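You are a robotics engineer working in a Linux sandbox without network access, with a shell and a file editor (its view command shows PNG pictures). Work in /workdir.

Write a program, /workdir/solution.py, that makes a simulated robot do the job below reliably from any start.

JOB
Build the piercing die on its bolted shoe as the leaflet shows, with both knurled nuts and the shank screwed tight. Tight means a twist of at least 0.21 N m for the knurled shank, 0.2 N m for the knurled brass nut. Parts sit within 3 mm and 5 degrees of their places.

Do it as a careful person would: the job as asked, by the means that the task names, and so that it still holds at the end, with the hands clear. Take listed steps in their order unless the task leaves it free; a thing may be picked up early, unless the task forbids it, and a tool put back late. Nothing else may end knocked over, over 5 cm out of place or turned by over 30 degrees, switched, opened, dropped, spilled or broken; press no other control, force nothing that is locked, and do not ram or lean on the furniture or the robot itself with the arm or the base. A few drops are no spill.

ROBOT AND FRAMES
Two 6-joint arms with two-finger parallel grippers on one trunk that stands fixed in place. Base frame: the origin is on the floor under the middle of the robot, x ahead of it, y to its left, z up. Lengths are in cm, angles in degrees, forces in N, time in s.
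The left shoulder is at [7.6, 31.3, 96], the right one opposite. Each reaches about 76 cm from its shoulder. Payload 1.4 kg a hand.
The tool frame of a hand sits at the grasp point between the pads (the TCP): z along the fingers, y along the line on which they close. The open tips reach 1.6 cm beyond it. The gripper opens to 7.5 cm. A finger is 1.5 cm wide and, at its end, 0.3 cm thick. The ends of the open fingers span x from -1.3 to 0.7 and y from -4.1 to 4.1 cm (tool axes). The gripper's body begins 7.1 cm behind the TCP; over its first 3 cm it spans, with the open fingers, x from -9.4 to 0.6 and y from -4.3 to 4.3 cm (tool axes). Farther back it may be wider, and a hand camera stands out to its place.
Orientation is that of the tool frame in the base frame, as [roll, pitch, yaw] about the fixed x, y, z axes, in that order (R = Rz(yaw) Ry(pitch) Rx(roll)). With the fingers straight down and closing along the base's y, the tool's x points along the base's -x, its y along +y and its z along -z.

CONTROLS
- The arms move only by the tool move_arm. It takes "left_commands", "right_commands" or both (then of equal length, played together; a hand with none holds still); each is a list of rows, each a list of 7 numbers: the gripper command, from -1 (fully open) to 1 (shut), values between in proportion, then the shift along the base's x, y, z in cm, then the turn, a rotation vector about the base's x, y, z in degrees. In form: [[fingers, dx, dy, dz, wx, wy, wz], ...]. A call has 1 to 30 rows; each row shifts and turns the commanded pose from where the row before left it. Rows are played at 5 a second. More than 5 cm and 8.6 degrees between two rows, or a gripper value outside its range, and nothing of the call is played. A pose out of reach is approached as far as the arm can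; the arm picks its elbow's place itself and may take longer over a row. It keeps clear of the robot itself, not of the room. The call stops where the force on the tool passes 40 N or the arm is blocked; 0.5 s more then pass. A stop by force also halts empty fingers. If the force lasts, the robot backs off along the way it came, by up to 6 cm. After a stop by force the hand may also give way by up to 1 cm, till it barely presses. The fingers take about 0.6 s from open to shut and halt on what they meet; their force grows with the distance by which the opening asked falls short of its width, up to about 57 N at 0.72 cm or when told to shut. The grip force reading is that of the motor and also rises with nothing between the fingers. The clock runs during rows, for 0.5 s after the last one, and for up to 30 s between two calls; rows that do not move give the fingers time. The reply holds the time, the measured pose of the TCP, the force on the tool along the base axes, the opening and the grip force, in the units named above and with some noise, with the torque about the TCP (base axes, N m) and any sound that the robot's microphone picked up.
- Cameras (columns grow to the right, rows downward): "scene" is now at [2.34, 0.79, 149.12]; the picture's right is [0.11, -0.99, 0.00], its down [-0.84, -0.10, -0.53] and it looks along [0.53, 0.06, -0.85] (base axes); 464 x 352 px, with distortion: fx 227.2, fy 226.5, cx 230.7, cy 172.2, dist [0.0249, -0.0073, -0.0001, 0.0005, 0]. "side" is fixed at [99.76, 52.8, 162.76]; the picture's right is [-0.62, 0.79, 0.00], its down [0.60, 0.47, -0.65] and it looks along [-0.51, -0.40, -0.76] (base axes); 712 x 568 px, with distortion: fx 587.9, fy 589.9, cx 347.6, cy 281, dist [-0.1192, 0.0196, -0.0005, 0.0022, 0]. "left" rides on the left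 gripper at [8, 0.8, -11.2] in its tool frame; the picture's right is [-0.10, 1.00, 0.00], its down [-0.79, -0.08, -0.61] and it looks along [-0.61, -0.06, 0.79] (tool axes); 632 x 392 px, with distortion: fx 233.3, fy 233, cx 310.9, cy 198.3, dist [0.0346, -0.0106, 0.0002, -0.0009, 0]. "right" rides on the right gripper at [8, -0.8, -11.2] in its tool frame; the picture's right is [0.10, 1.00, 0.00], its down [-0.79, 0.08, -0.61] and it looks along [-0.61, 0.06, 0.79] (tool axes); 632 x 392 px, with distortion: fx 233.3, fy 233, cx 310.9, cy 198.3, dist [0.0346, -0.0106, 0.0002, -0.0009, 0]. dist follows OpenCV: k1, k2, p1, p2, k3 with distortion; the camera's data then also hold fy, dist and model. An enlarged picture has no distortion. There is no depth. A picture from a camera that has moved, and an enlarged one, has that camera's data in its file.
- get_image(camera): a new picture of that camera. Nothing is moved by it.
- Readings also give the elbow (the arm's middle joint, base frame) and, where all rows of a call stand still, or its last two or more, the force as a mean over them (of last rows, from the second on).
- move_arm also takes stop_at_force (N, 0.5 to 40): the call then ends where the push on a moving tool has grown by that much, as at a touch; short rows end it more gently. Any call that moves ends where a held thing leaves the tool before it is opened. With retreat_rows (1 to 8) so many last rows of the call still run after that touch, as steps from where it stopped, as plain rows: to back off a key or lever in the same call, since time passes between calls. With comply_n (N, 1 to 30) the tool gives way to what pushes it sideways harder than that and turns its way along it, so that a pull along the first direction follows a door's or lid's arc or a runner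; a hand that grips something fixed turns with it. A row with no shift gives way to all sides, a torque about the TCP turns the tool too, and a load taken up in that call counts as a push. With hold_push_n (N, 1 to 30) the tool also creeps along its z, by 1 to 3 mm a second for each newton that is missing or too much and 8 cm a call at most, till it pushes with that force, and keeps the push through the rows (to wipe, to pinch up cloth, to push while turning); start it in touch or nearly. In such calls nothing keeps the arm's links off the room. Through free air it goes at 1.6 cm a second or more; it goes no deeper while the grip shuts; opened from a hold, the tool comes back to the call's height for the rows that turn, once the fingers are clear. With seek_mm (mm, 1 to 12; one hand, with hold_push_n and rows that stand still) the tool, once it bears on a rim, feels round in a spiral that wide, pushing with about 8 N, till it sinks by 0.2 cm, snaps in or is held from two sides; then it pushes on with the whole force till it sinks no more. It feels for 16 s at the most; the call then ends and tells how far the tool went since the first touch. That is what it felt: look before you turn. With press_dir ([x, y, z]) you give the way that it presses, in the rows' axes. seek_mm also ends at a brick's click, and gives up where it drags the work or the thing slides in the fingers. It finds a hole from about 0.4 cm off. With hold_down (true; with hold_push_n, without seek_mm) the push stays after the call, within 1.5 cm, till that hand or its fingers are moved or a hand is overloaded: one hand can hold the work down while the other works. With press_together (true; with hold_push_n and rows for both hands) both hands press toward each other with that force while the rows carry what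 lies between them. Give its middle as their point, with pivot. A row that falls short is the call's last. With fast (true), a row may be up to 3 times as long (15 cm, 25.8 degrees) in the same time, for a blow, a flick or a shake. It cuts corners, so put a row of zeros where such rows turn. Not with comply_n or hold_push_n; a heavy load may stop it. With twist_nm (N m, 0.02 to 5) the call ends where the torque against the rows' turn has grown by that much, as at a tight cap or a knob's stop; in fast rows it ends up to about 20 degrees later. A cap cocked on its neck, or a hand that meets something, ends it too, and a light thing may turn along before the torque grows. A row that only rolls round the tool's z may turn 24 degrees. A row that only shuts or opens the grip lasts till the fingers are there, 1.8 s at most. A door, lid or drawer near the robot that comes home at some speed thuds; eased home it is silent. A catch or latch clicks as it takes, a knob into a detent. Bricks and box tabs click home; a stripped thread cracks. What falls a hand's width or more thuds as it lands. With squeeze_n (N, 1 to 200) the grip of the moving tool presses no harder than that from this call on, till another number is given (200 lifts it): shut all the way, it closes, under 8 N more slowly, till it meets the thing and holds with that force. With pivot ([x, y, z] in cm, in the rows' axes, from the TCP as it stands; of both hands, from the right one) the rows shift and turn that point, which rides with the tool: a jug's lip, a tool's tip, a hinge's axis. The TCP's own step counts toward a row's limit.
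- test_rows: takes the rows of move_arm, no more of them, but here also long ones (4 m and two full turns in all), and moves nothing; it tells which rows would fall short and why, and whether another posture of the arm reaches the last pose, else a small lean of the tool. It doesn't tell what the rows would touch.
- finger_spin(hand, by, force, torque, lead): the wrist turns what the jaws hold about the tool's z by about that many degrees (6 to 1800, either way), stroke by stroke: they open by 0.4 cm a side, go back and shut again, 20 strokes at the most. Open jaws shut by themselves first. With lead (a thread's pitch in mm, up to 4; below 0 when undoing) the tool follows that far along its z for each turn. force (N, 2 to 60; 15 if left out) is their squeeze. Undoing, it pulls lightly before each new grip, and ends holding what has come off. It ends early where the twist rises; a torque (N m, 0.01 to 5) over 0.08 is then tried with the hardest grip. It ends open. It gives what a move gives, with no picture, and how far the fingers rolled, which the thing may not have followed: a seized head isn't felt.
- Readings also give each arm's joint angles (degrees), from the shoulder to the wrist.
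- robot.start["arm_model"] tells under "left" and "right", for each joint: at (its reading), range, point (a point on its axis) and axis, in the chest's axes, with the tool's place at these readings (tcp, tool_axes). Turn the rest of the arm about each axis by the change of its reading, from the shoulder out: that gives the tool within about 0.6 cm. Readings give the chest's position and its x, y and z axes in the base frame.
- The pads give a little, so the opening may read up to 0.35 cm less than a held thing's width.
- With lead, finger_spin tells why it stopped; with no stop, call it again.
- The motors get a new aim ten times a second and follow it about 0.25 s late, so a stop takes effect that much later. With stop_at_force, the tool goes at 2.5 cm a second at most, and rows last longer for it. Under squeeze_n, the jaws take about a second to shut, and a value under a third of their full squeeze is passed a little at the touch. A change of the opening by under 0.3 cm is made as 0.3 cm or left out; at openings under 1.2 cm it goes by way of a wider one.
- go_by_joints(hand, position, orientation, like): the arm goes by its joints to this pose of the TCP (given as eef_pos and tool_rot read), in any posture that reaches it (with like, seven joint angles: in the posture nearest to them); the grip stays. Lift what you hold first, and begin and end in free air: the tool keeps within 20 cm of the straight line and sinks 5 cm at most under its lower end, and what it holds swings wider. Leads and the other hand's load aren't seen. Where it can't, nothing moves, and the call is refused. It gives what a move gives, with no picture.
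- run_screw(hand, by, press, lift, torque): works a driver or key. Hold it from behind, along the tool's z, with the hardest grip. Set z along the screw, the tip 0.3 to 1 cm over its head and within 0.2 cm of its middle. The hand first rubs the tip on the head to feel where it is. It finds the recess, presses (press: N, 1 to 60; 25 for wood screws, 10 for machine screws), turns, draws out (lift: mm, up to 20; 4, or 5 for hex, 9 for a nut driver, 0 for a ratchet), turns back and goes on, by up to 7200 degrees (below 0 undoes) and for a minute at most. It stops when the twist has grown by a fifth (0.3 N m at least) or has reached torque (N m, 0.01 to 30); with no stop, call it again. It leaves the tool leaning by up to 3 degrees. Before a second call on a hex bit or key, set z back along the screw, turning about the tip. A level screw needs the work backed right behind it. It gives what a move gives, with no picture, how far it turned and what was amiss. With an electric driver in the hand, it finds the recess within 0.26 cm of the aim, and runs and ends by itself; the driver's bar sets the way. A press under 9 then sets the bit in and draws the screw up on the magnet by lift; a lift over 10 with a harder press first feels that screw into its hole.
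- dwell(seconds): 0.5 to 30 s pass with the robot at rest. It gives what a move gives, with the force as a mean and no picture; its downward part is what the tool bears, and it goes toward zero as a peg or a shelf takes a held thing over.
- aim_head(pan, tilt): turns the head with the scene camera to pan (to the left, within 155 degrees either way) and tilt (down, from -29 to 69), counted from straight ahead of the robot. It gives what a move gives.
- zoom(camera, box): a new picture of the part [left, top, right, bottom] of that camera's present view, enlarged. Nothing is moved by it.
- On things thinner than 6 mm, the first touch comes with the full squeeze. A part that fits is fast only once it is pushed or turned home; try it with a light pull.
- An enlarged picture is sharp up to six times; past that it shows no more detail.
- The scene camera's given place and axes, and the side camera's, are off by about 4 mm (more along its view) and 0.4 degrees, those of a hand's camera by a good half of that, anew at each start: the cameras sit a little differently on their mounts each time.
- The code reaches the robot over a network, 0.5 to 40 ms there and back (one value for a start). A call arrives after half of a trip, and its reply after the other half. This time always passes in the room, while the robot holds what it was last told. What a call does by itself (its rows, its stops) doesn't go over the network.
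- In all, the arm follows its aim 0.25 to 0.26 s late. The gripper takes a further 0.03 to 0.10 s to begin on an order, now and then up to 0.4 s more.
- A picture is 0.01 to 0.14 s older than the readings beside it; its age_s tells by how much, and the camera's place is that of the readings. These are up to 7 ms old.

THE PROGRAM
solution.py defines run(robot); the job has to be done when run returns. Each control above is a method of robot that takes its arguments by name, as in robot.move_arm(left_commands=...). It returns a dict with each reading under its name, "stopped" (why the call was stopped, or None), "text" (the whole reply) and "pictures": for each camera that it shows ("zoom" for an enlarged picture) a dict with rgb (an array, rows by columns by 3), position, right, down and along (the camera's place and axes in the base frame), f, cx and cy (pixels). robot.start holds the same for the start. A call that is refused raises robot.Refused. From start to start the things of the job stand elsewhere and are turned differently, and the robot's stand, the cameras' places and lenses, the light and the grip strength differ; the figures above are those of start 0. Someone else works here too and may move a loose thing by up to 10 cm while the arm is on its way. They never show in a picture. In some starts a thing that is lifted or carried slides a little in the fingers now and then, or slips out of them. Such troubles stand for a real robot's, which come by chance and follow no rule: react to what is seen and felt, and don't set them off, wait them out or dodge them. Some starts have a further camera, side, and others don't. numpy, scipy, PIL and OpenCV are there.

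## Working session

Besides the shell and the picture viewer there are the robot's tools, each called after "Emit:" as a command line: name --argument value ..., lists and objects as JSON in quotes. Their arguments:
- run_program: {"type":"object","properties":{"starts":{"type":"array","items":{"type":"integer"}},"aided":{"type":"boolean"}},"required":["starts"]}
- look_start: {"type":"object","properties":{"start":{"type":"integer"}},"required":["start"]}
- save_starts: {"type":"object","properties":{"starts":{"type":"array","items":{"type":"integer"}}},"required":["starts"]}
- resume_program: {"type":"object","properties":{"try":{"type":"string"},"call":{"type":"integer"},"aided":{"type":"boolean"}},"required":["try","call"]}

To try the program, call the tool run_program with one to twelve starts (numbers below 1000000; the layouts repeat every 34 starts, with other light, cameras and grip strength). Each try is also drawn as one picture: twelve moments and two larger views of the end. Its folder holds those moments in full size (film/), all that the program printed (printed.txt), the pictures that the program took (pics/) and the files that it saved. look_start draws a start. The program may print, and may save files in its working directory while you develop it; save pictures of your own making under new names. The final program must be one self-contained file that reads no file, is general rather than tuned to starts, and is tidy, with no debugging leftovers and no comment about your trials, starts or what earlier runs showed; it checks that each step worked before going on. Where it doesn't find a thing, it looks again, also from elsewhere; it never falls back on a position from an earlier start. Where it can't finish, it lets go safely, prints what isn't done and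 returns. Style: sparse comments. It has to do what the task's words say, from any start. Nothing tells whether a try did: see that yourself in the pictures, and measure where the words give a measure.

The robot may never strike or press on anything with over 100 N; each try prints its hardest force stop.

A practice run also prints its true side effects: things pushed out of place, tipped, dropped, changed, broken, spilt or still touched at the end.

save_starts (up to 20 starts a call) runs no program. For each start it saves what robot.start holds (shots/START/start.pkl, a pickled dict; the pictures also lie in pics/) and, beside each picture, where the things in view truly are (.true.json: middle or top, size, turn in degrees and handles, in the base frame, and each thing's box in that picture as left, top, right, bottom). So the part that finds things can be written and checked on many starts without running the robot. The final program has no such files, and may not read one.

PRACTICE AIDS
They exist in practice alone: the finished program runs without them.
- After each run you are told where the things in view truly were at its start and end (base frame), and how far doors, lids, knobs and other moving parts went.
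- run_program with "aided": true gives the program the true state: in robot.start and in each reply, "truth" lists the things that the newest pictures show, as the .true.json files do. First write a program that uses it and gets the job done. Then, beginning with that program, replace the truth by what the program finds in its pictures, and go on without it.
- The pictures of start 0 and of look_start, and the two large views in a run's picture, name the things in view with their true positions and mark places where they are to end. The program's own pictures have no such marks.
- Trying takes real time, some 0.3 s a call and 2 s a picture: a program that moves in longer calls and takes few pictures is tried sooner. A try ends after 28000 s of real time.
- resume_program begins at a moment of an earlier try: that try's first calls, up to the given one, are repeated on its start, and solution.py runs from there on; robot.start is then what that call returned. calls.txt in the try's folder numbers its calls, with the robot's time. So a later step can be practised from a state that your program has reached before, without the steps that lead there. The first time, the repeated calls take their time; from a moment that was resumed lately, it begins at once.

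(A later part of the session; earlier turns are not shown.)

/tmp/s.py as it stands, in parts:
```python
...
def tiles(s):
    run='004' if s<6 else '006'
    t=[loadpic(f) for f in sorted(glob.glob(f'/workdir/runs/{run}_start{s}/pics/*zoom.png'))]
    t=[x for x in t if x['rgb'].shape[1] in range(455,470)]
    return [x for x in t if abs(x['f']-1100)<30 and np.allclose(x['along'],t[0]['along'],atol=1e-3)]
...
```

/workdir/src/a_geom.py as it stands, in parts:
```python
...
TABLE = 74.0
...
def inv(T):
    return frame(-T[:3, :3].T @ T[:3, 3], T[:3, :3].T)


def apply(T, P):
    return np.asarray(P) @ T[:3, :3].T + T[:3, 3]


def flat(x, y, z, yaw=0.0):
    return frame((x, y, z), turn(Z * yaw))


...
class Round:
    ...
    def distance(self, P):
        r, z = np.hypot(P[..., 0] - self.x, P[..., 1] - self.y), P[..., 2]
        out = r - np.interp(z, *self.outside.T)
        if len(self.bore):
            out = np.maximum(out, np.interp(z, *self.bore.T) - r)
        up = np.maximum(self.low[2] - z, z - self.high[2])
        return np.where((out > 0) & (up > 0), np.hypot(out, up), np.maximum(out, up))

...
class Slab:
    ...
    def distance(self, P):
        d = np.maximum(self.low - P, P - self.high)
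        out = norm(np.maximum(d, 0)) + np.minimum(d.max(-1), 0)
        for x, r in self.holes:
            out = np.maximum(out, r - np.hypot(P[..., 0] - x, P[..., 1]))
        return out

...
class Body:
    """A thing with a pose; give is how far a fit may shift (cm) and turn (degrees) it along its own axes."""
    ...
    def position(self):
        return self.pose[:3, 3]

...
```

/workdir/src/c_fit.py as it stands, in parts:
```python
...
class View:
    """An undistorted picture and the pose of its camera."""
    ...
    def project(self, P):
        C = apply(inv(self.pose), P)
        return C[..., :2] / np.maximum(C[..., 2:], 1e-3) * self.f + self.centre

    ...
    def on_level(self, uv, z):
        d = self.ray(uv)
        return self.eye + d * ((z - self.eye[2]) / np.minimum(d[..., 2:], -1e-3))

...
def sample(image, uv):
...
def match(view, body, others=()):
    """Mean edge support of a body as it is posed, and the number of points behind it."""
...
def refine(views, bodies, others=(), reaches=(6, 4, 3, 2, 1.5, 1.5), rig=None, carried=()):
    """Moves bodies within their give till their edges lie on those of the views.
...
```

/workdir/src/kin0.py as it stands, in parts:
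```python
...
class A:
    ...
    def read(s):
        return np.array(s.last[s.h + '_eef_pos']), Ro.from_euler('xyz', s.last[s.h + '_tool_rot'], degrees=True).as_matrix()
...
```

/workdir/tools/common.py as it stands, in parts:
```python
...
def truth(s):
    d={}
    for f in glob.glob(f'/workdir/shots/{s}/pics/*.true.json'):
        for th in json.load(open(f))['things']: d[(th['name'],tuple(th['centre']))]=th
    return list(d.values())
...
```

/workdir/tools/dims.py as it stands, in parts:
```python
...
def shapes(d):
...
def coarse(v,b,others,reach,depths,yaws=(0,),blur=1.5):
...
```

View /workdir/pics/m.png

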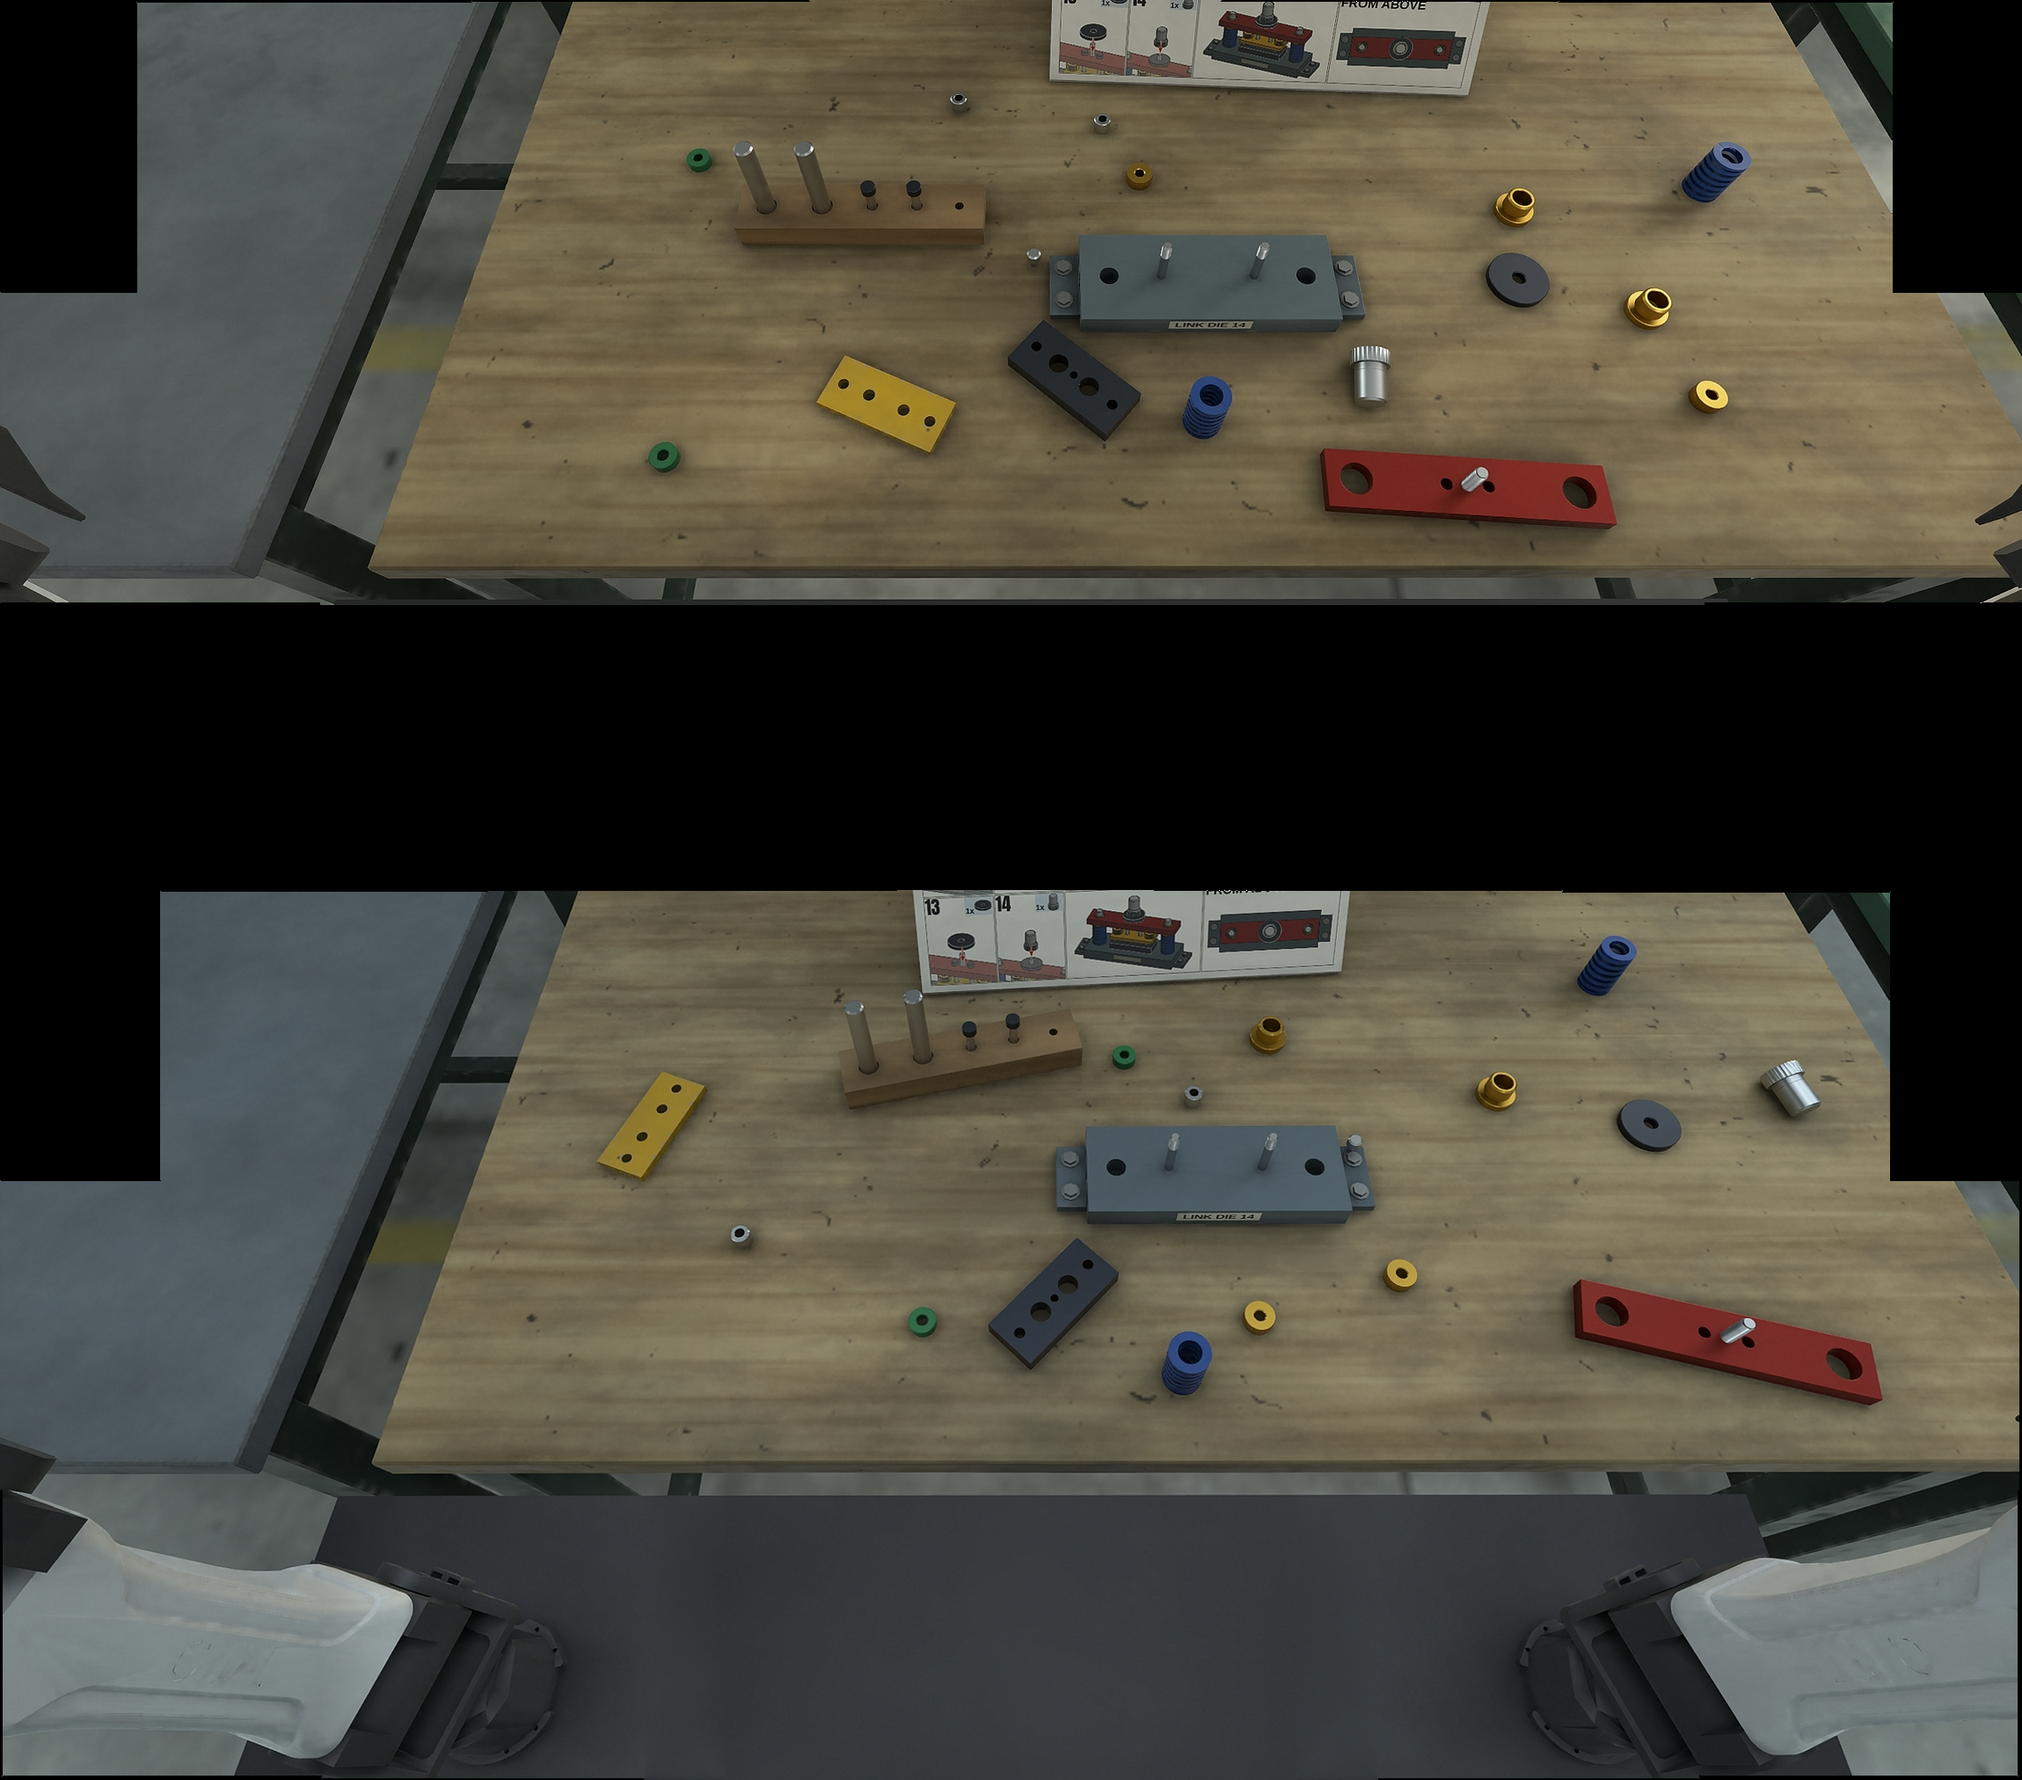

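```bash
cd /workdir && cat > /tmp/c.py <<'E'
import sys;sys.path.insert(0,'/workdir/tools');sys.path.insert(0,'/tmp')
from common import *
from s import tiles
for f in ('src/a_geom.py','src/c_fit.py','tools/dims.py'): exec(open('/workdir/'+f).read())
def from_above(views,low,high,scale=12.):
    eye=views[0].eye;f=scale*(eye[2]-TABLE)
    cx,cy=(high[1]-eye[1])*scale,(high[0]-eye[0])*scale
    size=int((high[1]-low[1])*scale),int((high[0]-low[0])*scale)
    R=np.c_[-Y,-X,-Z];total=np.zeros(size[::-1]+(4,),np.float32)
    for v in views:
        w,h=v.size;inner=np.minimum.outer(np.minimum(np.arange(h),np.arange(h)[::-1]),np.minimum(np.arange(w),np.arange(w)[::-1]))[...,None].astype(np.float32)
        H=np.array([[f,0,cx],[0,f,cy],[0,0,1]])@R.T@v.pose[:3,:3]@np.linalg.inv([[v.f,0,v.centre[0]],[0,v.f,v.centre[1]],[0,0,1]])
        total+=cv2.warpPerspective(np.dstack([v.rgb*inner,inner]),H,size,flags=cv2.INTER_CUBIC)
    rgb=np.clip(total[...,:3]/np.maximum(total[...,3:],.1),0,255).astype(np.uint8)
    return dict(rgb=rgb,f=f,cx=cx,cy=cy,position=eye,right=-Y,down=-X,along=-Z)
if __name__=='__main__':
  from collections import defaultdict
  S=shapes(D);ST=defaultdict(list);racks=[]
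  for s in range(14):
    t=tiles(s);pickle.dump(t,open(f'/workdir/shots/{s}/tiles.pkl','wb'))
    v=View(from_above([View(p) for p in t],(16,-78),(78,82)))
    lg=np.log(cv2.GaussianBlur(v.rgb.astype(np.float32),(0,0),1)+4);F=np.dstack([lg[...,1],lg[...,0]-lg[...,1],lg[...,1]-lg[...,2]])
    wood=np.median(F[150:550,500:1400].reshape(-1,3),0);F-=wood
    print(s,wood,np.percentile(F[150:550,500:1400].reshape(-1,3),[15,85],axis=0).ravel(),[t['centre'] for t in truth(s) if 'pin' in t['name']])
    for th in truth(s):
        k={'plate':'stripper'}.get(th['name'].split()[-1],th['name'].split()[-1]);b=Body(k,S[k],np.eye(4),np.array([1,1,0,0,0,3.]))
        c=th['centre'];b.pose=flat(c[0],c[1],c[2]-b.high[2]/2,th['yaw_deg'] if 'yaw_deg' in th else [x for kk,x in th.items() if 'turn' in kk or 'yaw' in kk][0])
        if k in('pillar','punch'):
            if k=='punch': racks.append((s,b.pose))
            else: continue
        z=b.position[2];coarse(v,b,[],14,[0],blur=1);b.pose[:3,3]=v.on_level(v.project(b.position),z);refine([v],[b],[],(3,2,2))
        P=np.random.default_rng(0).uniform(b.low,b.high,(4000,3));P=P[b.distance(apply(b.pose,P))<-.1];P=P[P[:,2]>np.median(P[:,2])-.2]
        ST[k].append(np.r_[match(v,b)[0],np.percentile(sample(F,v.project(apply(b.pose,P))),[25,50,75],axis=0).T.ravel()])
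        if k=='punch':
            P=np.c_[np.linspace(-8,8,50),np.full(50,1.4),np.full(50,2)];P[::2,1]*=-1
            ST['rack'].append(np.r_[0,np.percentile(sample(F,v.project(apply(b.pose,P))),[25,50,75],axis=0).T.ravel()])
  for k,a in ST.items(): print(k,'\n',np.percentile(a,[0,50,100],axis=0))
  pickle.dump(racks,open('/tmp/racks.pkl','wb'));cv2.imwrite('pics/m.png',v.rgb[...,::-1])
E
python /tmp/c.py; python -c "
import json;print(json.load(open('/workdir/shots/0/pics/000_scene.true.json'))['things'][0])"
```

```text
0 [4.91 0.08 0.26] [-0.27 -0.06 -0.15  0.11  0.02  0.02] [[39.2, 54.9, 75.0]]
1 [4.74 0.05 0.22] [-0.31 -0.09 -0.19  0.15  0.02  0.02] [[61.4, -4.5, 75.0]]
2 [4.75 0.14 0.3 ] [-0.29 -0.02 -0.11  0.14  0.03  0.02] [[34.6, 24.2, 75.8]]
3 [4.76 0.18 0.33] [-0.26 -0.03 -0.06  0.19  0.03  0.03] [[54.9, 6.0, 74.6]]
4 [4.68 0.16 0.34] [-0.24 -0.03 -0.11  0.14  0.03  0.02] [[34.3, 34.9, 75.8]]
5 [4.57 0.11 0.31] [-0.22 -0.03 -0.05  0.13  0.02  0.02] [[47.5, 0.0, 75.0]]
6 [4.68 0.17 0.31] [-0.19 -0.02 -0.04  0.13  0.02  0.02] [[39.4, 35.9, 75.0]]
7 [4.8  0.12 0.33] [-0.32 -0.15 -0.23  0.14  0.02  0.02] [[45.4, 19.1, 75.0]]
8 [4.68 0.09 0.31] [-0.34 -0.1  -0.2   0.15  0.02  0.02] [[61.5, 37.6, 75.0]]
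9 [4.83 0.11 0.31] [-0.27 -0.03 -0.12  0.16  0.02  0.02] [[52.6, 39.3, 75.0]]
10 [4.69 0.05 0.2 ] [-0.27 -0.04 -0.15  0.15  0.02  0.02] [[59.2, 24.4, 75.0]]
11 [4.83 0.14 0.34] [-0.25 -0.03 -0.05  0.2   0.02  0.03] [[44.5, 47.0, 75.0]]
12 [4.66 0.14 0.29] [-0.25 -0.07 -0.13  0.14  0.02  0.02] [[32.3, 31.6, 75.0]]
13 [4.63 0.07 0.24] [-0.18 -0.02 -0.03  0.12  0.02  0.02] [[47.4, -27.3, 75.9]]
block 
 [[ 1.01 -0.9  -0.88 -0.86 -0.26 -0.25 -0.24 -0.4  -0.39 -0.39]
 [ 1.05 -0.69 -0.66 -0.63 -0.21 -0.2  -0.19 -0.39 -0.38 -0.37]
 [ 1.11 -0.41 -0.39 -0.36 -0.19 -0.18 -0.17 -0.35 -0.35 -0.33]]
stripper 
 [[0.93 0.12 0.16 0.2  0.06 0.07 0.07 0.52 0.57 0.61]
 [0.99 0.23 0.25 0.26 0.08 0.08 0.08 0.64 0.7  0.74]
 [1.1  0.37 0.39 0.4  0.09 0.1  0.1  0.75 0.82 0.89]]
pin 
 [[ 0.42 -0.21 -0.01  0.06 -0.2  -0.17 -0.14 -0.3  -0.28 -0.26]
 [ 0.66  0.    0.18  0.25 -0.15 -0.14 -0.12 -0.28 -0.26 -0.21]
 [ 0.71  0.32  0.43  0.49 -0.13 -0.12 -0.08 -0.24 -0.23 -0.16]]
holder 
 [[ 0.35 -1.09 -1.05 -0.98  0.8   0.84  0.87 -0.17 -0.16 -0.15]
 [ 1.02 -0.91 -0.87 -0.83  0.9   0.93  0.95 -0.14 -0.13 -0.11]
 [ 1.08 -0.8  -0.75 -0.68  0.96  0.98  1.   -0.13 -0.12 -0.11]]
disc 
 [[ 0.93 -0.88 -0.85 -0.84 -0.23 -0.23 -0.22 -0.4  -0.39 -0.39]
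 [ 1.01 -0.59 -0.58 -0.57 -0.18 -0.18 -0.17 -0.36 -0.36 -0.35]
 [ 1.06 -0.24 -0.23 -0.2  -0.15 -0.15 -0.14 -0.32 -0.32 -0.31]]
button 
 [[ 0.55 -0.55 -0.3  -0.09 -0.19 -0.16 -0.12 -0.29 -0.27 -0.24]
 [ 0.68 -0.39 -0.07  0.18 -0.14 -0.12 -0.06 -0.27 -0.23 -0.11]
 [ 0.78 -0.04  0.34  0.51 -0.11 -0.1  -0.03 -0.24 -0.19 -0.05]]
spacer 
 [[ 0.46 -0.76 -0.52 -0.18 -0.86 -0.83 -0.79 -0.28 -0.1   0.06]
 [ 0.95 -0.19 -0.03  0.01 -0.79 -0.77 -0.74  0.12  0.13  0.16]
 [ 1.03  0.05  0.11  0.12 -0.63 -0.21 -0.19  0.16  0.17  0.29]]
spring 
 [[ 0.62 -1.3  -0.98 -0.66 -0.71 -0.6  -0.56 -0.91 -0.86 -0.82]
 [ 1.04 -1.08 -0.79 -0.33 -0.57 -0.49 -0.45 -0.84 -0.79 -0.76]
 [ 1.07 -0.84 -0.42 -0.03 -0.46 -0.42 -0.25 -0.77 -0.74 -0.58]]
bush 
 [[ 0.56 -0.68 -0.46 -0.32  0.05  0.14  0.22  0.41  0.67  0.9 ]
 [ 0.68 -0.54 -0.33 -0.03  0.12  0.19  0.27  0.59  0.78  1.12]
 [ 0.76 -0.27 -0.05  0.41  0.14  0.21  0.3   0.65  0.89  1.27]]
punch 
 [[ 0.44 -1.33 -0.94 -0.85 -0.22 -0.12  0.02 -0.38 -0.29 -0.05]
 [ 0.62 -1.16 -0.84 -0.76 -0.18 -0.09  0.04 -0.36 -0.23  0.  ]
 [ 0.81 -1.05 -0.54 -0.47  0.02  0.05  0.09 -0.09  0.04  0.09]]
rack 
 [[ 0.   -0.34 -0.2  -0.17  0.06  0.07  0.07 -0.01  0.    0.02]
 [ 0.   -0.29 -0.15 -0.1   0.07  0.08  0.09  0.02  0.04  0.05]
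 [ 0.   -0.22 -0.1  -0.03  0.09  0.09  0.1   0.04  0.05  0.06]]
{'name': 'black die block', 'centre': [39.6, 14.4, 74.8], 'size': [10.4, 4.6, 1.6], 'yaw': 116.0, 'tilt': 0, 'foot_top_z': [74.0, 75.6], 'box': [192, 183, 223, 203]}
```

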